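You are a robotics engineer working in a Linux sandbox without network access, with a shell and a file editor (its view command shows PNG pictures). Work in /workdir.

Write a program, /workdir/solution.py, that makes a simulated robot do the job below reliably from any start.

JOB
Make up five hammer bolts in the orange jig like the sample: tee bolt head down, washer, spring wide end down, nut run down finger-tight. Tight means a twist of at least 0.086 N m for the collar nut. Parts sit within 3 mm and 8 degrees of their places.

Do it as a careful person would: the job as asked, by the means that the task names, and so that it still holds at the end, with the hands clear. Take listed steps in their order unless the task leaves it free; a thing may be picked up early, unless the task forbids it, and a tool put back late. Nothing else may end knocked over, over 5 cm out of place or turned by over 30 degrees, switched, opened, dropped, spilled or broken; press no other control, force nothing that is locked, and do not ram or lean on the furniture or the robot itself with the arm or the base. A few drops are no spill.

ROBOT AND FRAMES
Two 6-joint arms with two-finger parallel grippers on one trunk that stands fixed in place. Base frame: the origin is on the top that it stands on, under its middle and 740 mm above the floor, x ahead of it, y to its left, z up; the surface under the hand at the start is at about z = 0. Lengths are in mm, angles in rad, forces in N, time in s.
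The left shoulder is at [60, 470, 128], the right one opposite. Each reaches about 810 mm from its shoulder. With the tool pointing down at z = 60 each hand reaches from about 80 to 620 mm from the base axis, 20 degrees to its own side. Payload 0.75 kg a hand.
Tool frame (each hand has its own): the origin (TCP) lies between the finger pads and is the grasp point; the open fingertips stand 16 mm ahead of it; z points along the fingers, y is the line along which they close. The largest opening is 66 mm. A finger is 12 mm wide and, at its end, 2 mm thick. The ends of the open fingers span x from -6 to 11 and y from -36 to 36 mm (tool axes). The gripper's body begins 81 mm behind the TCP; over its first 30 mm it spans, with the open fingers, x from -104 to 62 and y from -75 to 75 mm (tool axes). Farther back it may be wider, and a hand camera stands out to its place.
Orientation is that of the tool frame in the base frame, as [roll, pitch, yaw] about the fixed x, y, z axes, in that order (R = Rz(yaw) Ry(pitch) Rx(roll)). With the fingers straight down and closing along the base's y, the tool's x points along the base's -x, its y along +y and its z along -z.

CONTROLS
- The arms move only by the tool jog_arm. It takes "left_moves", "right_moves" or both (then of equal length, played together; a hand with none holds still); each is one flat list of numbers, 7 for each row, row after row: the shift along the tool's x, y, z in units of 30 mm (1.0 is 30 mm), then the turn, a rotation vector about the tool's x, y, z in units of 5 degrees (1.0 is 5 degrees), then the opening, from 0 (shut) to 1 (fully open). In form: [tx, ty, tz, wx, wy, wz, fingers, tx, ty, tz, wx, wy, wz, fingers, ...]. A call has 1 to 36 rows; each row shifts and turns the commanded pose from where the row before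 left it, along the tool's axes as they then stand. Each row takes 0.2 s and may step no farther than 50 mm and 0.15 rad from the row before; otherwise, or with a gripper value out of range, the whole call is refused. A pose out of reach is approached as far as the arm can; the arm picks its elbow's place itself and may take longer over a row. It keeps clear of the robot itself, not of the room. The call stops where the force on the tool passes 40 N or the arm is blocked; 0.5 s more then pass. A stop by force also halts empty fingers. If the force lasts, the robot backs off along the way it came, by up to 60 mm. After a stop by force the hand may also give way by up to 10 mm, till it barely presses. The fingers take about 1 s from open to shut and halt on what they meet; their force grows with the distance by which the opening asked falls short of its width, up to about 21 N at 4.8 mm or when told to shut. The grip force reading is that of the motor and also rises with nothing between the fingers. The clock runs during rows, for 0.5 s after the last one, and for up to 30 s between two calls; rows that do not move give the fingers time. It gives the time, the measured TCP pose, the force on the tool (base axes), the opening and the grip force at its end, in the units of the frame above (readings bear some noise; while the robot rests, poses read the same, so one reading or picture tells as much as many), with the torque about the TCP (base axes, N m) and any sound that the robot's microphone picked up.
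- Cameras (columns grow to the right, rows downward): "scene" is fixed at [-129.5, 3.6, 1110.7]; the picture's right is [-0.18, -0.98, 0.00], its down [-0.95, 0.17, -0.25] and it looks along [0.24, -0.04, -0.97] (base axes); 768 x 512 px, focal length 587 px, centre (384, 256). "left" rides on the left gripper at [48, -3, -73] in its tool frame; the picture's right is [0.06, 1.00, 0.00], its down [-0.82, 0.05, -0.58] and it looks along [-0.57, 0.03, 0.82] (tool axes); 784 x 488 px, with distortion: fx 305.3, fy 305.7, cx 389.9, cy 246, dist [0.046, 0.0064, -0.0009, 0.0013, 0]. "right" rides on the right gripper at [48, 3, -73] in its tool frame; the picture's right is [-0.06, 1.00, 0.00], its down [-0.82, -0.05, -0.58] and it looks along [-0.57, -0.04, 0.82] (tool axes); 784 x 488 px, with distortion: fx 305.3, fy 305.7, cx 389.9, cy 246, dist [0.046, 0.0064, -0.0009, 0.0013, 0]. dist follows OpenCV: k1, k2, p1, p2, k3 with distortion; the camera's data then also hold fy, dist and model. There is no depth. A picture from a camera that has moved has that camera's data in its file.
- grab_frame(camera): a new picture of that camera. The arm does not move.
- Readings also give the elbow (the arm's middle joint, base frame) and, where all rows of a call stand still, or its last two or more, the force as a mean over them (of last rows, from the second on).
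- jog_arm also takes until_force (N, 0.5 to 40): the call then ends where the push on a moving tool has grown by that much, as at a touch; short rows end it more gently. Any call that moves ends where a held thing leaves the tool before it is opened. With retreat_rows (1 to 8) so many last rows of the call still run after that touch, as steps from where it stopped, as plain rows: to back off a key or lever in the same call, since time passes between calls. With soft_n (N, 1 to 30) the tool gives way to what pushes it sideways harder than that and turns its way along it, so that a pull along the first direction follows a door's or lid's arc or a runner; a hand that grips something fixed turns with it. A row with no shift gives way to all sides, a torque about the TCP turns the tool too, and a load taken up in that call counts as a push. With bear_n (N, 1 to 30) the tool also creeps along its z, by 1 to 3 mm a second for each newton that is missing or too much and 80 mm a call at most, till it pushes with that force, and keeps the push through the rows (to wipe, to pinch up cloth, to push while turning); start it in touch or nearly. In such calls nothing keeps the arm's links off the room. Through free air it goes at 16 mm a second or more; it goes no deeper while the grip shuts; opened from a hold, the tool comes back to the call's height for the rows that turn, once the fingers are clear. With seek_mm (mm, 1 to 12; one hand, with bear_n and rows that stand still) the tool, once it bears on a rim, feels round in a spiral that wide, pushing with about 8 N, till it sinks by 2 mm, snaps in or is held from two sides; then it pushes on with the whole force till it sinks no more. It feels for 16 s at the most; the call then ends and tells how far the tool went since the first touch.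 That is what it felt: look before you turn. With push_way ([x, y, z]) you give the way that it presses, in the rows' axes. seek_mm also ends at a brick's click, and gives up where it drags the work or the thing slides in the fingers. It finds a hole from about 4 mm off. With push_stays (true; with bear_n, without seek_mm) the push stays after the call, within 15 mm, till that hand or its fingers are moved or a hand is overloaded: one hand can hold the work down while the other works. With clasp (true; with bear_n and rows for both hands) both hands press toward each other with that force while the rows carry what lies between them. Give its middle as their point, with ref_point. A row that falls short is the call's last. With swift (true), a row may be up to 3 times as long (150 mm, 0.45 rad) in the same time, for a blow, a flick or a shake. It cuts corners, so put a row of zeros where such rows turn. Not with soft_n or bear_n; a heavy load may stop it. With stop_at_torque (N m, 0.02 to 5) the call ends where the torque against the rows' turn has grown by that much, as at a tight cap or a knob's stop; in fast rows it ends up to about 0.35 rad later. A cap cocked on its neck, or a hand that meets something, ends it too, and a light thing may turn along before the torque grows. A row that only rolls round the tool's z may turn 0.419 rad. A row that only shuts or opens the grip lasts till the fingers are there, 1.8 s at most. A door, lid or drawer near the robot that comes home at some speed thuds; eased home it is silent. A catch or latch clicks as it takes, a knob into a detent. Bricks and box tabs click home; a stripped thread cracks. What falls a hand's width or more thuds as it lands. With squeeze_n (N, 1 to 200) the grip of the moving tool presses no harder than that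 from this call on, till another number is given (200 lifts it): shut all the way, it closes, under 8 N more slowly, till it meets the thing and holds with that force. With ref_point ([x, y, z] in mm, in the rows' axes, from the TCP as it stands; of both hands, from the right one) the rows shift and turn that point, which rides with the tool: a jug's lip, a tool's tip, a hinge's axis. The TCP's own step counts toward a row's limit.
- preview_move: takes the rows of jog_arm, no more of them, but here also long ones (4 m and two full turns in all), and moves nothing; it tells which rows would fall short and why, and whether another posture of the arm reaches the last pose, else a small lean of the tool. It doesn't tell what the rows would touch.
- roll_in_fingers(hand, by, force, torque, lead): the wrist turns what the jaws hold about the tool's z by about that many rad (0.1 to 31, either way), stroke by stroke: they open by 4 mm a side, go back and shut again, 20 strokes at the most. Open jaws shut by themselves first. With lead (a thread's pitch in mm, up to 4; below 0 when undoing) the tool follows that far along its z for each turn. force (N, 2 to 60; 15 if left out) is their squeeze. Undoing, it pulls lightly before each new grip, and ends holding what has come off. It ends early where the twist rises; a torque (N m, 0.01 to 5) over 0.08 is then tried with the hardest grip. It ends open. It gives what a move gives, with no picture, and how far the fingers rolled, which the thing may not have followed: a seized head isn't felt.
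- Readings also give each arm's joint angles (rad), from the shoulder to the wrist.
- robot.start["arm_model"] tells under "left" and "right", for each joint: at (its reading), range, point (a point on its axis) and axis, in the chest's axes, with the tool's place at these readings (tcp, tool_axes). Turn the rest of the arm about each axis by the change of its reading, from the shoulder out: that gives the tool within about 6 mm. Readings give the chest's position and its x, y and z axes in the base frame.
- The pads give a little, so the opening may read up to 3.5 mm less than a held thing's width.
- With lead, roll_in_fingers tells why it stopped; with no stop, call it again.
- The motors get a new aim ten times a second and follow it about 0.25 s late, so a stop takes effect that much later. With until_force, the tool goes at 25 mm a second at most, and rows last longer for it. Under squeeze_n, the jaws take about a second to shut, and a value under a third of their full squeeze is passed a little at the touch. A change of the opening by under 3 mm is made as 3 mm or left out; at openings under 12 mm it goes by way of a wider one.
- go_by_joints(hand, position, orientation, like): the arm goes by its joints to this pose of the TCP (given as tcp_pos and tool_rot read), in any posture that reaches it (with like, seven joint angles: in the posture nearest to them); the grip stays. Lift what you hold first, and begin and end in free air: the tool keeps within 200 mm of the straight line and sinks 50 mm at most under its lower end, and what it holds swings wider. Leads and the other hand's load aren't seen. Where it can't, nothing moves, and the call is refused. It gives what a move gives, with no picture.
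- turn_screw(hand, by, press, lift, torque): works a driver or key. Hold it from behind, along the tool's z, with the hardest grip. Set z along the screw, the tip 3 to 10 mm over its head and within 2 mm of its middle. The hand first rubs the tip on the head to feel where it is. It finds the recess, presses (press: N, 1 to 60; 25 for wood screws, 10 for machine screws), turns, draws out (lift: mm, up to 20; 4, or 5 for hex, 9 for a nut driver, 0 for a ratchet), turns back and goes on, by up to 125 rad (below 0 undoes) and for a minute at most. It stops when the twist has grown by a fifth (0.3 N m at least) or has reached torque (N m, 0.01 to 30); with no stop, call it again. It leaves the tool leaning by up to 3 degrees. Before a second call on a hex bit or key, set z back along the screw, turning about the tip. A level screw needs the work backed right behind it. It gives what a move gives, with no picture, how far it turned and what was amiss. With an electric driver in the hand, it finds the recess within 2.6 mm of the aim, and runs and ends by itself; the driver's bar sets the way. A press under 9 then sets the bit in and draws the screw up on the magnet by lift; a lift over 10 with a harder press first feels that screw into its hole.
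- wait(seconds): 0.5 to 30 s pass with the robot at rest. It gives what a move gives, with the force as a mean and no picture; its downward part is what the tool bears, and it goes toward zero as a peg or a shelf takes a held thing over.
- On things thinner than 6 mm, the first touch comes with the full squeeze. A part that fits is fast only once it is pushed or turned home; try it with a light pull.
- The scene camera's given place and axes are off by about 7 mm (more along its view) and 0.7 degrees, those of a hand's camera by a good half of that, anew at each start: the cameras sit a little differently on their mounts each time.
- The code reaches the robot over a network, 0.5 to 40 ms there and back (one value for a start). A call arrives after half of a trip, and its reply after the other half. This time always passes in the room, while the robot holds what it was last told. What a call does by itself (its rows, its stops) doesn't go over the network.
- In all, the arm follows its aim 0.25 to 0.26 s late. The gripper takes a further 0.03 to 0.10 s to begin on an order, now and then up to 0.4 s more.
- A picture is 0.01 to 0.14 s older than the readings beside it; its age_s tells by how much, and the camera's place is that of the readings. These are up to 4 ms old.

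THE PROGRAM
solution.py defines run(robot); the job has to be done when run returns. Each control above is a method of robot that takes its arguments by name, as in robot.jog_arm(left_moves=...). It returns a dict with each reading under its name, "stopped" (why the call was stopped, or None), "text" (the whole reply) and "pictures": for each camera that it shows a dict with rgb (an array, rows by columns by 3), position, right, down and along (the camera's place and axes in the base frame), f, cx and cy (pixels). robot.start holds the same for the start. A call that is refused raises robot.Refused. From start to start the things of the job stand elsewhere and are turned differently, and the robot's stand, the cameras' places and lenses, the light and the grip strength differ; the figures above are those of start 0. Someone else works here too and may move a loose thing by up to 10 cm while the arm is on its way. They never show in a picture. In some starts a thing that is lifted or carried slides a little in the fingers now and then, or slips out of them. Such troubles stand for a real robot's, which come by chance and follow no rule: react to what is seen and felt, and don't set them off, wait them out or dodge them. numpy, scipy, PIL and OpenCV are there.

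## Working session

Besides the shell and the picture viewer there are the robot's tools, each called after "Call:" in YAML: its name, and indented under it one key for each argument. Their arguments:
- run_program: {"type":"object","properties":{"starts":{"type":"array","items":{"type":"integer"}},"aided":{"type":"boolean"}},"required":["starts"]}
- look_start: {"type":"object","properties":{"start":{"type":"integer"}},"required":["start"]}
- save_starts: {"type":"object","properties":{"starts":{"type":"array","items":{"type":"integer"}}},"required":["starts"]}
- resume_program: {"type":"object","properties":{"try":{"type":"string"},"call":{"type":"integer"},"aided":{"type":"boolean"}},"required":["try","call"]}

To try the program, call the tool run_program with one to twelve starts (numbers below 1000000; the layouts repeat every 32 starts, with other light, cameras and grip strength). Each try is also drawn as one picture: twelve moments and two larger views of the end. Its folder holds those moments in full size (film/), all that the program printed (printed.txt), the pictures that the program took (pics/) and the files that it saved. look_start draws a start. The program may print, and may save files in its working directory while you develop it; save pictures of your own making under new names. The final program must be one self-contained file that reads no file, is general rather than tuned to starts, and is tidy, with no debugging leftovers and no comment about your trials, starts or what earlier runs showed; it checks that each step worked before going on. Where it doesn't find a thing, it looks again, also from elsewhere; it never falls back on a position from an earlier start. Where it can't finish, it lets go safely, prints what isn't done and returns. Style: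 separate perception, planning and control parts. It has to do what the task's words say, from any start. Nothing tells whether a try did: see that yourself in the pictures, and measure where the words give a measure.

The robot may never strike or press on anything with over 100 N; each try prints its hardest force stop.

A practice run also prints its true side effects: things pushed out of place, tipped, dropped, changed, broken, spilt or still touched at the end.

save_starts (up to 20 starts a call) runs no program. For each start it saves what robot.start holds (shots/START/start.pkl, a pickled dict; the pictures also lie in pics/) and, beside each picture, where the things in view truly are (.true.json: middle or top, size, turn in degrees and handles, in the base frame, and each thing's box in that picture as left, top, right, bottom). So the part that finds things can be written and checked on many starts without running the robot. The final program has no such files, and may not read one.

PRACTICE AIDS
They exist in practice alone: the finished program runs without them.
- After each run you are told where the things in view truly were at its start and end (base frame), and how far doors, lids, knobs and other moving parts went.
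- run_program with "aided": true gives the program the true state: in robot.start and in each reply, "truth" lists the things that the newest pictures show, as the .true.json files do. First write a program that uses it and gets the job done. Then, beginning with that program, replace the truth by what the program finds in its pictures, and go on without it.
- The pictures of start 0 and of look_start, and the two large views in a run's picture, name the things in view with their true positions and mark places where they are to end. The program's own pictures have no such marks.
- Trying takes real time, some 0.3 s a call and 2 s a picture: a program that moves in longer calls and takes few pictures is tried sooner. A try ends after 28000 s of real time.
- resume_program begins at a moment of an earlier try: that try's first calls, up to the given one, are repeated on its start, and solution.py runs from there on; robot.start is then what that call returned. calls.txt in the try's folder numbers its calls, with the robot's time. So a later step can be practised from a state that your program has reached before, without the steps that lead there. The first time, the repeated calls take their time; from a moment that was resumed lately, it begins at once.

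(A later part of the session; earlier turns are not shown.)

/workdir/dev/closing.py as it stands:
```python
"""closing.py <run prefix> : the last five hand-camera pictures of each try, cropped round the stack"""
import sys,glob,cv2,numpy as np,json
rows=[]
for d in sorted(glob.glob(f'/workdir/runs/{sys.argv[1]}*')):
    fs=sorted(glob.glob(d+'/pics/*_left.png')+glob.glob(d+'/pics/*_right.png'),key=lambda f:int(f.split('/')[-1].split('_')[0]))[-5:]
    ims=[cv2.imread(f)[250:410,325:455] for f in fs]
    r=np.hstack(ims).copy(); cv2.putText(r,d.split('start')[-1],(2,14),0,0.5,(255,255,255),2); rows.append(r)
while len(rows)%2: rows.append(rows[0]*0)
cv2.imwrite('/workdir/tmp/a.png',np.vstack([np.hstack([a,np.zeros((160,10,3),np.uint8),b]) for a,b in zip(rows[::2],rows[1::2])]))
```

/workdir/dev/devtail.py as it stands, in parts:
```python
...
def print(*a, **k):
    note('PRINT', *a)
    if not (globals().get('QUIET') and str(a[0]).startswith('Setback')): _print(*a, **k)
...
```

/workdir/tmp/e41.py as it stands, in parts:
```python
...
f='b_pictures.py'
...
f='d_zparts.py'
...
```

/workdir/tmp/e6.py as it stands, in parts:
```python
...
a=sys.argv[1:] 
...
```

Call:
run_program:
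  starts: [250,251,252,253,254,255,256,257,258,259]

```text
start 250: the program ran to its end; ended at 1968 s after 1127 calls; force stops 0; side effects: none; picture: runs/033_start250/film.png
truly, at the start (base frame, mm): tee bolt middle [31.0, 323.0, 26.0], turned 52.0 degrees; wide washer middle [350.0, 345.0, 20.0], turned -90.0 degrees; cone spring middle [156.0, -186.0, 12.0], turned -126.0 degrees; tee bolt middle [215.0, 285.0, 32.0], turned -90.0 degrees; wide washer middle [350.0, 285.0, 20.0], turned -90.0 degrees; cone spring middle [129.0, -296.0, 12.0], turned 5.0 degrees; tee bolt middle [215.0, 225.0, 32.0], turned -90.0 degrees; wide washer middle [350.0, 225.0, 20.0], turned -90.0 degrees; cone spring middle [191.0, -287.0, 12.0], turned 65.0 degrees; tee bolt middle [275.0, 315.0, 32.0], turned -90.0 degrees; wide washer middle [410.0, 315.0, 20.0], turned -90.0 degrees; cone spring middle [233.0, -214.0, 12.0], turned 98.0 degrees; tee bolt middle [170.0, 81.0, 26.0], turned -126.0 degrees; wide washer middle [410.0, 255.0, 20.0], turned -90.0 degrees; cone spring middle [285.0, -346.0, 12.0], turned 162.0 degrees; collar nut middle [454.0, -250.0, 7.0], turned 110.0 degrees
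truly, at the end (base frame, mm): tee bolt middle [310.0, -149.0, 40.0], turned 87.0 degrees; wide washer middle [309.0, 44.0, 27.0], turned -130.0 degrees; cone spring middle [310.0, -84.0, 40.0], turned -124.0 degrees; tee bolt middle [310.0, 108.0, 40.0], turned -93.0 degrees; wide washer middle [310.0, 108.0, 27.0], turned -138.0 degrees; cone spring middle [309.0, -148.0, 40.0], turned -3.0 degrees; tee bolt middle [310.0, 44.0, 40.0], turned -93.0 degrees; wide washer middle [310.0, -84.0, 27.0], turned -133.0 degrees; cone spring middle [310.0, -19.0, 40.0], turned 80.0 degrees; tee bolt middle [310.0, -19.0, 40.0], turned -93.0 degrees; wide washer middle [310.0, -148.0, 27.0], turned -80.0 degrees; cone spring middle [310.0, 45.0, 40.0], turned 116.0 degrees; tee bolt middle [310.0, -84.0, 40.0], turned 87.0 degrees; wide washer middle [311.0, -19.0, 27.0], turned -138.0 degrees; cone spring middle [310.0, 107.0, 40.0], turned 150.0 degrees; collar nut middle [310.0, -149.0, 58.0], turned 102.0 degrees
All five hammer bolts are made up.

start 251: the program ran to its end; ended at 2149 s after 1215 calls; force stops 0; side effects: none; picture: runs/033_start251/film.png
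truly, at the start (base frame, mm): tee bolt middle [47.0, 302.0, 26.0], turned -116.0 degrees; wide washer middle [350.0, 345.0, 20.0], turned -90.0 degrees; cone spring middle [234.0, -208.0, 12.0], turned -108.0 degrees; tee bolt middle [215.0, 285.0, 32.0], turned -90.0 degrees; wide washer middle [350.0, 285.0, 20.0], turned -90.0 degrees; cone spring middle [127.0, -205.0, 12.0], turned 3.0 degrees; tee bolt middle [117.0, 153.0, 26.0], turned -165.0 degrees; wide washer middle [350.0, 225.0, 20.0], turned -90.0 degrees; cone spring middle [375.0, -373.0, 12.0], turned 65.0 degrees; tee bolt middle [275.0, 315.0, 32.0], turned -90.0 degrees; wide washer middle [410.0, 315.0, 20.0], turned -90.0 degrees; cone spring middle [188.0, -280.0, 12.0], turned 135.0 degrees; tee bolt middle [275.0, 255.0, 32.0], turned -90.0 degrees; wide washer middle [410.0, 255.0, 20.0], turned -90.0 degrees; cone spring middle [249.0, -395.0, 12.0], turned 157.0 degrees; collar nut middle [405.0, -187.0, 7.0], turned 62.0 degrees
truly, at the end (base frame, mm): tee bolt middle [310.0, -84.0, 40.0], turned 87.0 degrees; wide washer middle [310.0, 45.0, 27.0], turned -134.0 degrees; cone spring middle [309.0, 45.0, 40.0], turned -101.0 degrees; tee bolt middle [310.0, -148.0, 40.0], turned -93.0 degrees; wide washer middle [310.0, 107.0, 27.0], turned -132.0 degrees; cone spring middle [311.0, -84.0, 40.0], turned 0.0 degrees; tee bolt middle [310.0, 108.0, 40.0], turned -93.0 degrees; wide washer middle [310.0, -84.0, 27.0], turned -107.0 degrees; cone spring middle [310.0, 107.0, 40.0], turned 162.0 degrees; tee bolt middle [310.0, 44.0, 40.0], turned -93.0 degrees; wide washer middle [310.0, -19.0, 27.0], turned -129.0 degrees; cone spring middle [310.0, -148.0, 40.0], turned 130.0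 degrees; tee bolt middle [310.0, -19.0, 40.0], turned -93.0 degrees; wide washer middle [310.0, -148.0, 27.0], turned -170.0 degrees; cone spring middle [309.0, -19.0, 40.0], turned -164.0 degrees; collar nut middle [310.0, 108.0, 58.0], turned 102.0 degrees
All five hammer bolts are made up.

start 252: the program ran to its end; ended at 2096 s after 1243 calls; force stops 0; side effects: none; picture: runs/033_start252/film.png
truly, at the start (base frame, mm): tee bolt middle [141.0, 295.0, 26.0], turned 141.0 degrees; wide washer middle [350.0, 345.0, 20.0], turned -90.0 degrees; cone spring middle [222.0, -212.0, 12.0], turned -102.0 degrees; tee bolt middle [215.0, 285.0, 32.0], turned -90.0 degrees; wide washer middle [350.0, 285.0, 20.0], turned -90.0 degrees; cone spring middle [203.0, -283.0, 12.0], turned -46.0 degrees; tee bolt middle [218.0, 127.0, 26.0], turned -101.0 degrees; wide washer middle [350.0, 225.0, 20.0], turned -90.0 degrees; cone spring middle [121.0, -270.0, 12.0], turned 80.0 degrees; tee bolt middle [275.0, 315.0, 32.0], turned -90.0 degrees; wide washer middle [410.0, 315.0, 20.0], turned -90.0 degrees; cone spring middle [156.0, -191.0, 12.0], turned 95.0 degrees; tee bolt middle [275.0, 255.0, 32.0], turned -90.0 degrees; wide washer middle [410.0, 255.0, 20.0], turned -90.0 degrees; cone spring middle [282.0, -351.0, 12.0], turned -138.0 degrees; collar nut middle [383.0, -227.0, 7.0], turned 64.0 degrees
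truly, at the end (base frame, mm): tee bolt middle [310.0, 108.0, 40.0], turned 87.0 degrees; wide washer middle [310.0, 107.0, 27.0], turned -130.0 degrees; cone spring middle [310.0, 43.0, 40.0], turned -105.0 degrees; tee bolt middle [310.0, 44.0, 40.0], turned -93.0 degrees; wide washer middle [310.0, 43.0, 27.0], turned -132.0 degrees; cone spring middle [310.0, -83.0, 40.0], turned -34.0 degrees; tee bolt middle [310.0, -148.0, 40.0], turned -93.0 degrees; wide washer middle [310.0, -148.0, 27.0], turned -88.0 degrees; cone spring middle [310.0, -20.0, 40.0], turned 68.0 degrees; tee bolt middle [310.0, -20.0, 40.0], turned -93.0 degrees; wide washer middle [310.0, -20.0, 27.0], turned -134.0 degrees; cone spring middle [309.0, -148.0, 40.0], turned 77.0 degrees; tee bolt middle [310.0, -83.0, 40.0], turned -93.0 degrees; wide washer middle [310.0, -83.0, 27.0], turned -118.0 degrees; cone spring middle [309.0, 107.0, 40.0], turned -53.0 degrees; collar nut middle [310.0, -20.0, 58.0], turned 43.0 degrees
Setback: a pose is beyond the right arm's reach.
All five hammer bolts are made up.

start 253: the program ran to its end; ended at 2247 s after 1299 calls; force stops 0; side effects: none; picture: runs/033_start253/film.png
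truly, at the start (base frame, mm): tee bolt middle [145.0, 289.0, 26.0], turned -171.0 degrees; wide washer middle [350.0, 345.0, 20.0], turned -90.0 degrees; cone spring middle [139.0, -206.0, 12.0], turned -109.0 degrees; tee bolt middle [215.0, 285.0, 32.0], turned -90.0 degrees; wide washer middle [350.0, 285.0, 20.0], turned -90.0 degrees; cone spring middle [198.0, -315.0, 12.0], turned -1.0 degrees; tee bolt middle [215.0, 225.0, 32.0], turned -90.0 degrees; wide washer middle [350.0, 225.0, 20.0], turned -90.0 degrees; cone spring middle [207.0, -412.0, 12.0], turned 13.0 degrees; tee bolt middle [275.0, 315.0, 32.0], turned -90.0 degrees; wide washer middle [410.0, 315.0, 20.0], turned -90.0 degrees; cone spring middle [396.0, -178.0, 12.0], turned 95.0 degrees; tee bolt middle [275.0, 255.0, 32.0], turned -90.0 degrees; wide washer middle [410.0, 255.0, 20.0], turned -90.0 degrees; cone spring middle [254.0, -350.0, 12.0], turned -144.0 degrees; collar nut middle [249.0, -206.0, 7.0], turned 90.0 degrees
truly, at the end (base frame, mm): tee bolt middle [310.0, 108.0, 40.0], turned -93.0 degrees; wide washer middle [310.0, 108.0, 27.0], turned -138.0 degrees; cone spring middle [310.0, 43.0, 40.0], turned -127.0 degrees; tee bolt middle [310.0, -148.0, 40.0], turned -92.0 degrees; wide washer middle [309.0, 44.0, 27.0], turned -135.0 degrees; cone spring middle [310.0, -20.0, 40.0], turned 3.0 degrees; tee bolt middle [310.0, -84.0, 40.0], turned -93.0 degrees; wide washer middle [310.0, -85.0, 27.0], turned -108.0 degrees; cone spring middle [310.0, -149.0, 40.0], turned 39.0 degrees; tee bolt middle [310.0, -20.0, 40.0], turned -93.0 degrees; wide washer middle [310.0, -20.0, 27.0], turned -123.0 degrees; cone spring middle [310.0, 108.0, 40.0], turned 167.0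 degrees; tee bolt middle [310.0, 44.0, 40.0], turned -93.0 degrees; wide washer middle [310.0, -149.0, 27.0], turned -150.0 degrees; cone spring middle [310.0, -85.0, 40.0], turned -127.0 degrees; collar nut middle [310.0, -84.0, 58.0], turned 107.0 degrees
Setback: the spring has gone from between the fingers.
All five hammer bolts are made up.

start 254: the program ran to its end; ended at 2160 s after 1222 calls; force stops 0; side effects: none; picture: runs/033_start254/film.png
truly, at the start (base frame, mm): tee bolt middle [215.0, 445.0, 32.0], turned -90.0 degrees; wide washer middle [350.0, 445.0, 20.0], turned -90.0 degrees; cone spring middle [122.0, -27.0, 12.0], turned -77.0 degrees; tee bolt middle [215.0, 385.0, 32.0], turned -90.0 degrees; wide washer middle [350.0, 385.0, 20.0], turned -90.0 degrees; cone spring middle [348.0, -256.0, 12.0], turned -42.0 degrees; tee bolt middle [215.0, 325.0, 32.0], turned -90.0 degrees; wide washer middle [350.0, 325.0, 20.0], turned -90.0 degrees; cone spring middle [77.0, -250.0, 12.0], turned 73.0 degrees; tee bolt middle [275.0, 415.0, 32.0], turned -90.0 degrees; wide washer middle [410.0, 415.0, 20.0], turned -90.0 degrees; cone spring middle [260.0, -172.0, 12.0], turned 85.0 degrees; tee bolt middle [275.0, 355.0, 32.0], turned -90.0 degrees; wide washer middle [410.0, 355.0, 20.0], turned -90.0 degrees; cone spring middle [270.0, -236.0, 12.0], turned 173.0 degrees; collar nut middle [342.0, -155.0, 7.0], turned 73.0 degrees
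truly, at the end (base frame, mm): tee bolt middle [310.0, 80.0, 40.0], turned -93.0 degrees; wide washer middle [309.0, 208.0, 27.0], turned -161.0 degrees; cone spring middle [310.0, 208.0, 40.0], turned -33.0 degrees; tee bolt middle [310.0, 208.0, 40.0], turned -93.0 degrees; wide washer middle [310.0, 17.0, 27.0], turned -137.0 degrees; cone spring middle [311.0, 144.0, 40.0], turned 32.0 degrees; tee bolt middle [310.0, -48.0, 40.0], turned 87.0 degrees; wide washer middle [310.0, 79.0, 27.0], turned -137.0 degrees; cone spring middle [310.0, -48.0, 40.0], turned 38.0 degrees; tee bolt middle [310.0, 144.0, 40.0], turned -93.0 degrees; wide washer middle [310.0, 145.0, 27.0], turned -142.0 degrees; cone spring middle [309.0, 80.0, 40.0], turned 91.0 degrees; tee bolt middle [310.0, 17.0, 40.0], turned -93.0 degrees; wide washer middle [310.0, -49.0, 27.0], turned -146.0 degrees; cone spring middle [310.0, 16.0, 40.0], turned 172.0 degrees; collar nut middle [310.0, 80.0, 58.0], turned 103.0 degrees
Setback: a spring is not where it was seen.
All five hammer bolts are made up.

start 255: the program ran to its end; ended at 2094 s after 1207 calls; force stops 0; side effects: none; picture: runs/033_start255/film.png
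truly, at the start (base frame, mm): tee bolt middle [215.0, 345.0, 32.0], turned -90.0 degrees; wide washer middle [350.0, 345.0, 20.0], turned -90.0 degrees; cone spring middle [216.0, -225.0, 12.0], turned -72.0 degrees; tee bolt middle [215.0, 285.0, 32.0], turned -90.0 degrees; wide washer middle [350.0, 285.0, 20.0], turned -90.0 degrees; cone spring middle [172.0, -284.0, 12.0], turned -12.0 degrees; tee bolt middle [134.0, 141.0, 26.0], turned 160.0 degrees; wide washer middle [350.0, 225.0, 20.0], turned -90.0 degrees; cone spring middle [133.0, -357.0, 12.0], turned 73.0 degrees; tee bolt middle [59.0, 289.0, 26.0], turned 56.0 degrees; wide washer middle [410.0, 315.0, 20.0], turned -90.0 degrees; cone spring middle [301.0, -244.0, 12.0], turned 130.0 degrees; tee bolt middle [275.0, 255.0, 32.0], turned -90.0 degrees; wide washer middle [410.0, 255.0, 20.0], turned -90.0 degrees; cone spring middle [296.0, -343.0, 12.0], turned -165.0 degrees; collar nut middle [476.0, -202.0, 7.0], turned -65.0 degrees
truly, at the end (base frame, mm): tee bolt middle [310.0, 108.0, 40.0], turned -93.0 degrees; wide washer middle [310.0, 44.0, 27.0], turned -144.0 degrees; cone spring middle [310.0, -148.0, 40.0], turned -63.0 degrees; tee bolt middle [310.0, 44.0, 40.0], turned -93.0 degrees; wide washer middle [310.0, 107.0, 27.0], turned -128.0 degrees; cone spring middle [310.0, -84.0, 40.0], turned -23.0 degrees; tee bolt middle [310.0, -84.0, 40.0], turned 87.0 degrees; wide washer middle [310.0, -148.0, 27.0], turned 132.0 degrees; cone spring middle [310.0, 108.0, 40.0], turned 130.0 degrees; tee bolt middle [310.0, -148.0, 40.0], turned 87.0 degrees; wide washer middle [310.0, -84.0, 27.0], turned -107.0 degrees; cone spring middle [310.0, 44.0, 40.0], turned 151.0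 degrees; tee bolt middle [310.0, -20.0, 40.0], turned -93.0 degrees; wide washer middle [309.0, -20.0, 27.0], turned -124.0 degrees; cone spring middle [310.0, -21.0, 40.0], turned -126.0 degrees; collar nut middle [310.0, 108.0, 58.0], turned 46.0 degrees
All five hammer bolts are made up.

start 256: the program ran to its end; ended at 1978 s after 1102 calls; force stops 0; side effects: none; picture: runs/033_start256/film.png
truly, at the start (base frame, mm): tee bolt middle [91.0, 261.0, 26.0], turned -32.0 degrees; wide washer middle [350.0, 345.0, 20.0], turned -90.0 degrees; cone spring middle [172.0, -239.0, 12.0], turned -70.0 degrees; tee bolt middle [215.0, 285.0, 32.0], turned -90.0 degrees; wide washer middle [350.0, 285.0, 20.0], turned -90.0 degrees; cone spring middle [168.0, -316.0, 12.0], turned 15.0 degrees; tee bolt middle [237.0, 94.0, 26.0], turned 165.0 degrees; wide washer middle [350.0, 225.0, 20.0], turned -90.0 degrees; cone spring middle [340.0, -375.0, 12.0], turned 51.0 degrees; tee bolt middle [275.0, 315.0, 32.0], turned -90.0 degrees; wide washer middle [410.0, 315.0, 20.0], turned -90.0 degrees; cone spring middle [288.0, -289.0, 12.0], turned 147.0 degrees; tee bolt middle [275.0, 255.0, 32.0], turned -90.0 degrees; wide washer middle [410.0, 255.0, 20.0], turned -90.0 degrees; cone spring middle [230.0, -262.0, 12.0], turned -172.0 degrees; collar nut middle [381.0, -179.0, 7.0], turned 128.0 degrees
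truly, at the end (base frame, mm): tee bolt middle [310.0, 108.0, 40.0], turned -93.0 degrees; wide washer middle [310.0, 44.0, 27.0], turned -95.0 degrees; cone spring middle [310.0, -149.0, 40.0], turned -79.0 degrees; tee bolt middle [310.0, -19.0, 40.0], turned -93.0 degrees; wide washer middle [310.0, 108.0, 27.0], turned -109.0 degrees; cone spring middle [310.0, -85.0, 40.0], turned 12.0 degrees; tee bolt middle [310.0, -148.0, 40.0], turned 87.0 degrees; wide washer middle [310.0, -147.0, 27.0], turned -170.0 degrees; cone spring middle [310.0, 108.0, 40.0], turned 111.0 degrees; tee bolt middle [310.0, -84.0, 40.0], turned -93.0 degrees; wide washer middle [309.0, -84.0, 27.0], turned -164.0 degrees; cone spring middle [311.0, 44.0, 40.0], turned 174.0 degrees; tee bolt middle [310.0, 44.0, 40.0], turned -93.0 degrees; wide washer middle [310.0, -20.0, 27.0], turned -168.0 degrees; cone spring middle [310.0, -20.0, 40.0], turned -168.0 degrees; collar nut middle [310.0, 44.0, 58.0], turned -136.0 degrees
All five hammer bolts are made up.

start 257: the program ran to its end; ended at 2069 s after 1201 calls; force stops 0; side effects: none; picture: runs/033_start257/film.png
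truly, at the start (base frame, mm): tee bolt middle [215.0, 345.0, 32.0], turned -90.0 degrees; wide washer middle [350.0, 345.0, 20.0], turned -90.0 degrees; cone spring middle [158.0, -212.0, 12.0], turned -68.0 degrees; tee bolt middle [215.0, 285.0, 32.0], turned -90.0 degrees; wide washer middle [350.0, 285.0, 20.0], turned -90.0 degrees; cone spring middle [151.0, -293.0, 12.0], turned 4.0 degrees; tee bolt middle [215.0, 225.0, 32.0], turned -90.0 degrees; wide washer middle [350.0, 225.0, 20.0], turned -90.0 degrees; cone spring middle [193.0, -407.0, 12.0], turned 20.0 degrees; tee bolt middle [275.0, 315.0, 32.0], turned -90.0 degrees; wide washer middle [410.0, 315.0, 20.0], turned -90.0 degrees; cone spring middle [240.0, -286.0, 12.0], turned 129.0 degrees; tee bolt middle [152.0, 204.0, 26.0], turned -166.0 degrees; wide washer middle [410.0, 255.0, 20.0], turned -90.0 degrees; cone spring middle [336.0, -242.0, 12.0], turned -166.0 degrees; collar nut middle [427.0, -138.0, 7.0], turned -94.0 degrees
truly, at the end (base frame, mm): tee bolt middle [310.0, 44.0, 40.0], turned -93.0 degrees; wide washer middle [310.0, 108.0, 27.0], turned -138.0 degrees; cone spring middle [310.0, 44.0, 40.0], turned -63.0 degrees; tee bolt middle [310.0, -21.0, 40.0], turned -93.0 degrees; wide washer middle [310.0, 44.0, 27.0], turned -135.0 degrees; cone spring middle [310.0, -148.0, 40.0], turned -17.0 degrees; tee bolt middle [310.0, -84.0, 40.0], turned -93.0 degrees; wide washer middle [310.0, -84.0, 27.0], turned -132.0 degrees; cone spring middle [309.0, -86.0, 40.0], turned 70.0 degrees; tee bolt middle [310.0, -148.0, 40.0], turned -93.0 degrees; wide washer middle [310.0, -21.0, 27.0], turned -155.0 degrees; cone spring middle [311.0, -21.0, 40.0], turned 152.0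 degrees; tee bolt middle [310.0, 107.0, 40.0], turned -93.0 degrees; wide washer middle [310.0, -147.0, 27.0], turned 134.0 degrees; cone spring middle [310.0, 107.0, 40.0], turned -108.0 degrees; collar nut middle [310.0, -148.0, 58.0], turned -136.0 degrees
All five hammer bolts are made up.

start 258: the program ran to its end; ended at 2029 s after 1189 calls; force stops 0; side effects: none; picture: runs/033_start258/film.png
truly, at the start (base frame, mm): tee bolt middle [48.0, 290.0, 26.0], turned -31.0 degrees; wide washer middle [350.0, 345.0, 20.0], turned -90.0 degrees; cone spring middle [112.0, -48.0, 12.0], turned 110.0 degrees; tee bolt middle [244.0, 307.0, 32.0], turned -78.0 degrees; wide washer middle [350.0, 285.0, 20.0], turned -90.0 degrees; cone spring middle [234.0, -226.0, 12.0], turned 10.0 degrees; tee bolt middle [215.0, 225.0, 32.0], turned -90.0 degrees; wide washer middle [350.0, 225.0, 20.0], turned -90.0 degrees; cone spring middle [258.0, -433.0, 12.0], turned 56.0 degrees; tee bolt middle [275.0, 315.0, 32.0], turned -90.0 degrees; wide washer middle [410.0, 315.0, 20.0], turned -90.0 degrees; cone spring middle [329.0, -263.0, 12.0], turned 106.0 degrees; tee bolt middle [163.0, 96.0, 26.0], turned -21.0 degrees; wide washer middle [410.0, 255.0, 20.0], turned -90.0 degrees; cone spring middle [297.0, -365.0, 12.0], turned -161.0 degrees; collar nut middle [408.0, -213.0, 7.0], turned -105.0 degrees
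truly, at the end (base frame, mm): tee bolt middle [310.0, -148.0, 40.0], turned 88.0 degrees; wide washer middle [310.0, -21.0, 27.0], turned -114.0 degrees; cone spring middle [308.0, 109.0, 40.0], turned 106.0 degrees; tee bolt middle [310.0, 43.0, 40.0], turned -93.0 degrees; wide washer middle [311.0, 43.0, 27.0], turned -135.0 degrees; cone spring middle [309.0, -86.0, 40.0], turned 21.0 degrees; tee bolt middle [310.0, 108.0, 40.0], turned -93.0 degrees; wide washer middle [310.0, -147.0, 27.0], turned -114.0 degrees; cone spring middle [310.0, -148.0, 40.0], turned 91.0 degrees; tee bolt middle [310.0, -85.0, 40.0], turned -93.0 degrees; wide washer middle [309.0, 108.0, 27.0], turned -134.0 degrees; cone spring middle [309.0, -22.0, 40.0], turned 129.0 degrees; tee bolt middle [310.0, -20.0, 40.0], turned -93.0 degrees; wide washer middle [310.0, -85.0, 27.0], turned -141.0 degrees; cone spring middle [310.0, 43.0, 40.0], turned -115.0 degrees; collar nut middle [310.0, -148.0, 58.0], turned -76.0 degrees
All five hammer bolts are made up.

start 259: the program ran to its end; ended at 2210 s after 1245 calls; force stops 0; side effects: none; picture: runs/033_start259/film.png
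truly, at the start (base frame, mm): tee bolt middle [223.0, 411.0, 26.0], turned -150.0 degrees; wide washer middle [350.0, 345.0, 20.0], turned -90.0 degrees; tee bolt middle [215.0, 285.0, 32.0], turned -90.0 degrees; wide washer middle [350.0, 285.0, 20.0], turned -90.0 degrees; tee bolt middle [215.0, 225.0, 32.0], turned -90.0 degrees; wide washer middle [350.0, 225.0, 20.0], turned -90.0 degrees; cone spring middle [331.0, -426.0, 12.0], turned 33.0 degrees; tee bolt middle [275.0, 315.0, 32.0], turned -90.0 degrees; wide washer middle [410.0, 315.0, 20.0], turned -90.0 degrees; cone spring middle [192.0, -274.0, 12.0], turned 111.0 degrees; tee bolt middle [49.0, 134.0, 26.0], turned -6.0 degrees; wide washer middle [410.0, 255.0, 20.0], turned -90.0 degrees; cone spring middle [280.0, -344.0, 12.0], turned -151.0 degrees; collar nut middle [344.0, -261.0, 7.0], turned 98.0 degrees; collar nut middle [411.0, -190.0, 7.0], turned 74.0 degrees; collar nut middle [349.0, -330.0, 7.0], turned 127.0 degrees
truly, at the end (base frame, mm): tee bolt middle [310.0, 108.0, 40.0], turned 87.0 degrees; wide washer middle [310.0, -21.0, 27.0], turned -125.0 degrees; cone spring middle [310.0, 43.0, 40.0], turned -101.0 degrees; tee bolt middle [310.0, -148.0, 40.0], turned 87.0 degrees; wide washer middle [310.0, 108.0, 27.0], turned -133.0 degrees; cone spring middle [310.0, -148.0, 40.0], turned -21.0 degrees; tee bolt middle [310.0, 44.0, 40.0], turned -93.0 degrees; wide washer middle [309.0, -85.0, 27.0], turned -123.0 degrees; cone spring middle [310.0, -85.0, 40.0], turned 85.0 degrees; tee bolt middle [310.0, -20.0, 40.0], turned -93.0 degrees; wide washer middle [311.0, -147.0, 27.0], turned 155.0 degrees; cone spring middle [310.0, -21.0, 40.0], turned 115.0 degrees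; tee bolt middle [310.0, -84.0, 40.0], turned -93.0 degrees; wide washer middle [310.0, 44.0, 27.0], turned -143.0 degrees; cone spring middle [310.0, 107.0, 40.0], turned -53.0 degrees; collar nut middle [310.0, -148.0, 58.0], turned 103.0 degrees
Setback: a bolt slipped out of the fingers.
Setback: a bolt slipped out of the fingers.
Setback: a bolt is not where it was seen.
All five hammer bolts are made up.
```

```bash
cd /workdir && python3 dev/closing.py 033; python3 - <<'E'
import glob,cv2,numpy as np
d='runs/032_start243/pics/'
fs=sorted(glob.glob(d+'*_left.png'),key=lambda f:int(f.split('/')[-1].split('_')[0]))
print([f.split('/')[-1] for f in fs][:90])
E
cat runs/03[123]_*/printed.txt | sort | uniq -c | sort -rn; grep -lE "slipped out|has gone from" runs/03[123]_*/printed.txt | wc -l; grep -l Setback runs/03[123]_*/printed.txt | wc -l; for d in runs/03[123]_*; do cmp -s $d/solution.py solution.py || echo differs $d; done
```

```text
['000_left.png', '011_left.png', '014_left.png', '018_left.png', '022_left.png', '026_left.png', '030_left.png', '034_left.png', '038_left.png', '042_left.png', '046_left.png', '051_left.png', '136_left.png', '140_left.png', '143_left.png', '146_left.png', '150_left.png', '153_left.png', '156_left.png', '159_left.png', '163_left.png', '166_left.png', '172_left.png', '178_left.png', '186_left.png', '189_left.png', '192_left.png', '196_left.png', '202_left.png', '205_left.png', '212_left.png', '219_left.png', '224_left.png', '232_left.png', '239_left.png', '245_left.png', '249_left.png', '253_left.png', '261_left.png', '265_left.png', '268_left.png', '271_left.png', '275_left.png', '279_left.png', '286_left.png', '297_left.png', '302_left.png', '310_left.png', '317_left.png', '325_left.png', '331_left.png', '336_left.png', '344_left.png',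 '347_left.png', '350_left.png', '353_left.png', '360_left.png', '364_left.png', '374_left.png', '377_left.png', '380_left.png', '384_left.png', '389_left.png', '393_left.png', '402_left.png', '411_left.png', '414_left.png', '417_left.png', '420_left.png', '424_left.png', '429_left.png', '439_left.png', '443_left.png', '446_left.png', '449_left.png', '452_left.png', '457_left.png', '467_left.png', '472_left.png', '501_left.png', '507_left.png', '513_left.png', '519_left.png', '523_left.png', '526_left.png', '531_left.png', '541_left.png', '546_left.png', '550_left.png', '555_left.png']
     32 All five hammer bolts are made up.
      8 Setback: a bolt slipped out of the fingers.
      5 Setback: a bolt is not where it was seen.
      4 Setback: the washer has gone from between the fingers.
      4 Setback: the hand does not get down to a bolt.
      3 Setback: a washer slipped out of the fingers.
      2 Setback: the spring has gone from between the fingers.
      2 Setback: the nut has gone from between the fingers.
      2 Setback: a spring is not where it was seen.
      1 Setback: the washer is not seen in its seat.
      1 Setback: the nut is not seen on its bolt.
      1 Setback: the left arm finds no clear way.
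      1 Setback: the fingers did not close on the nut.
      1 Setback: the bolt is not seen as it was gripped.
      1 Setback: the bolt has slid in the fingers.
      1 Setback: no spring is in sight and in reach.
      1 Setback: a pose is beyond the right arm's reach.
11
18
```

View /workdir/tmp/a.png

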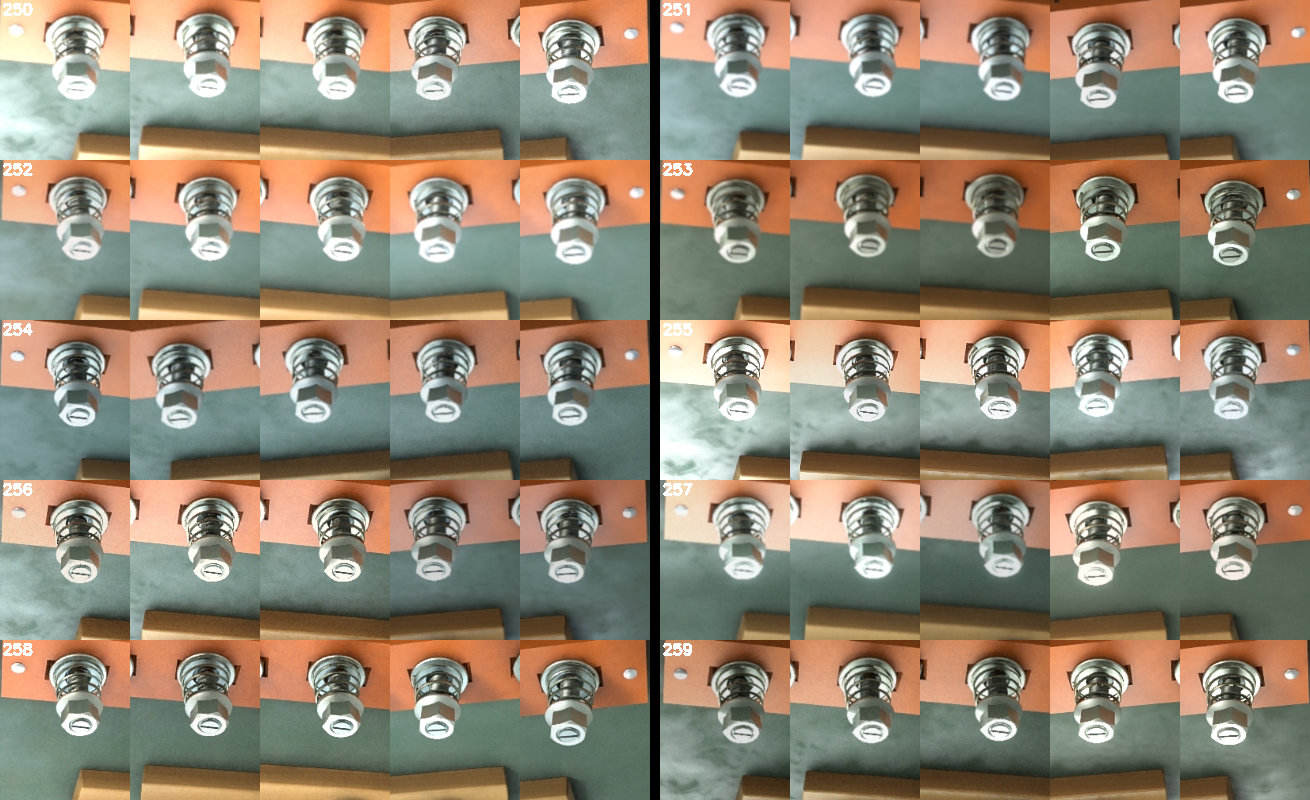

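```bash
cd /workdir && python3 - <<'E'
import glob,cv2,numpy as np
d='runs/032_start243/pics/'
ns=[245,249,253,261,336,344,347,350,360,364,374,377,389,393,402,411,429,439,443,446,457,467,472,501]
ims=[]
for n in ns:
    im=cv2.resize(cv2.imread(d+f'{n:03d}_left.png'),(336,209),interpolation=cv2.INTER_AREA); cv2.putText(im,str(n),(3,16),0,0.55,(0,255,255),2); ims.append(im)
cv2.imwrite('tmp/a.png',np.vstack([np.hstack(ims[i:i+4]) for i in range(0,24,4)]))
E
grep -nE "open\(|pickle|np\.load|imread|imwrite|TODO|truth" solution.py | head; python3 -m py_compile solution.py && echo ok
```

```text
ok
```

View /workdir/tmp/a.png

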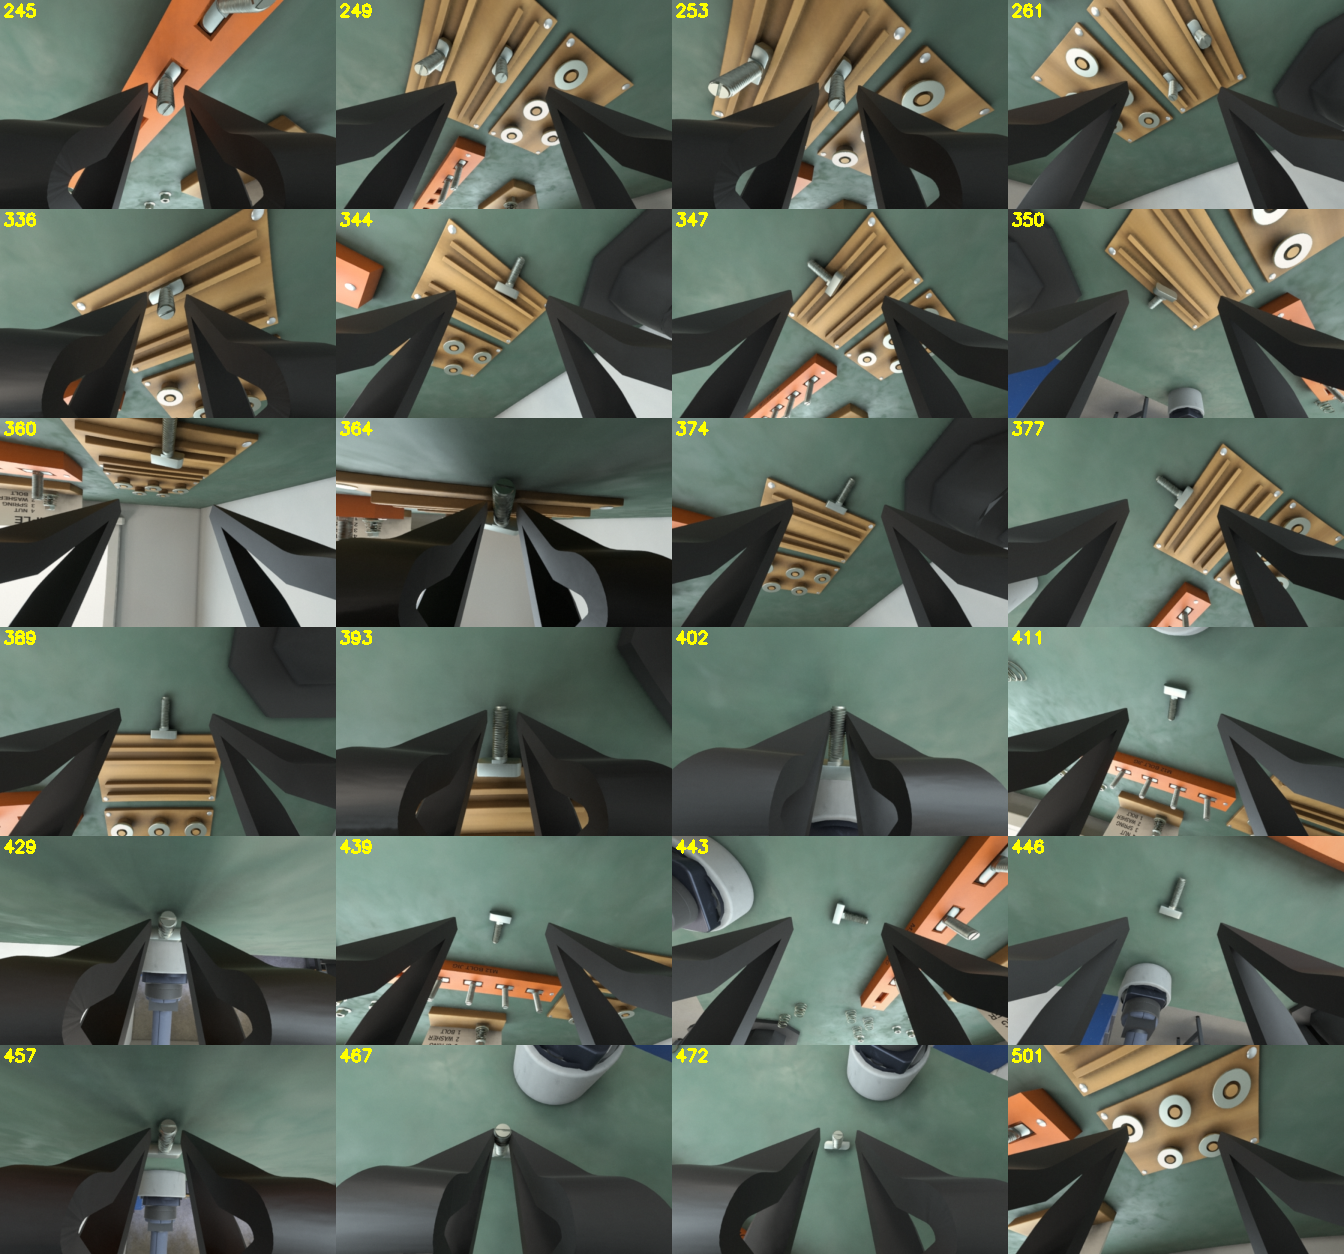

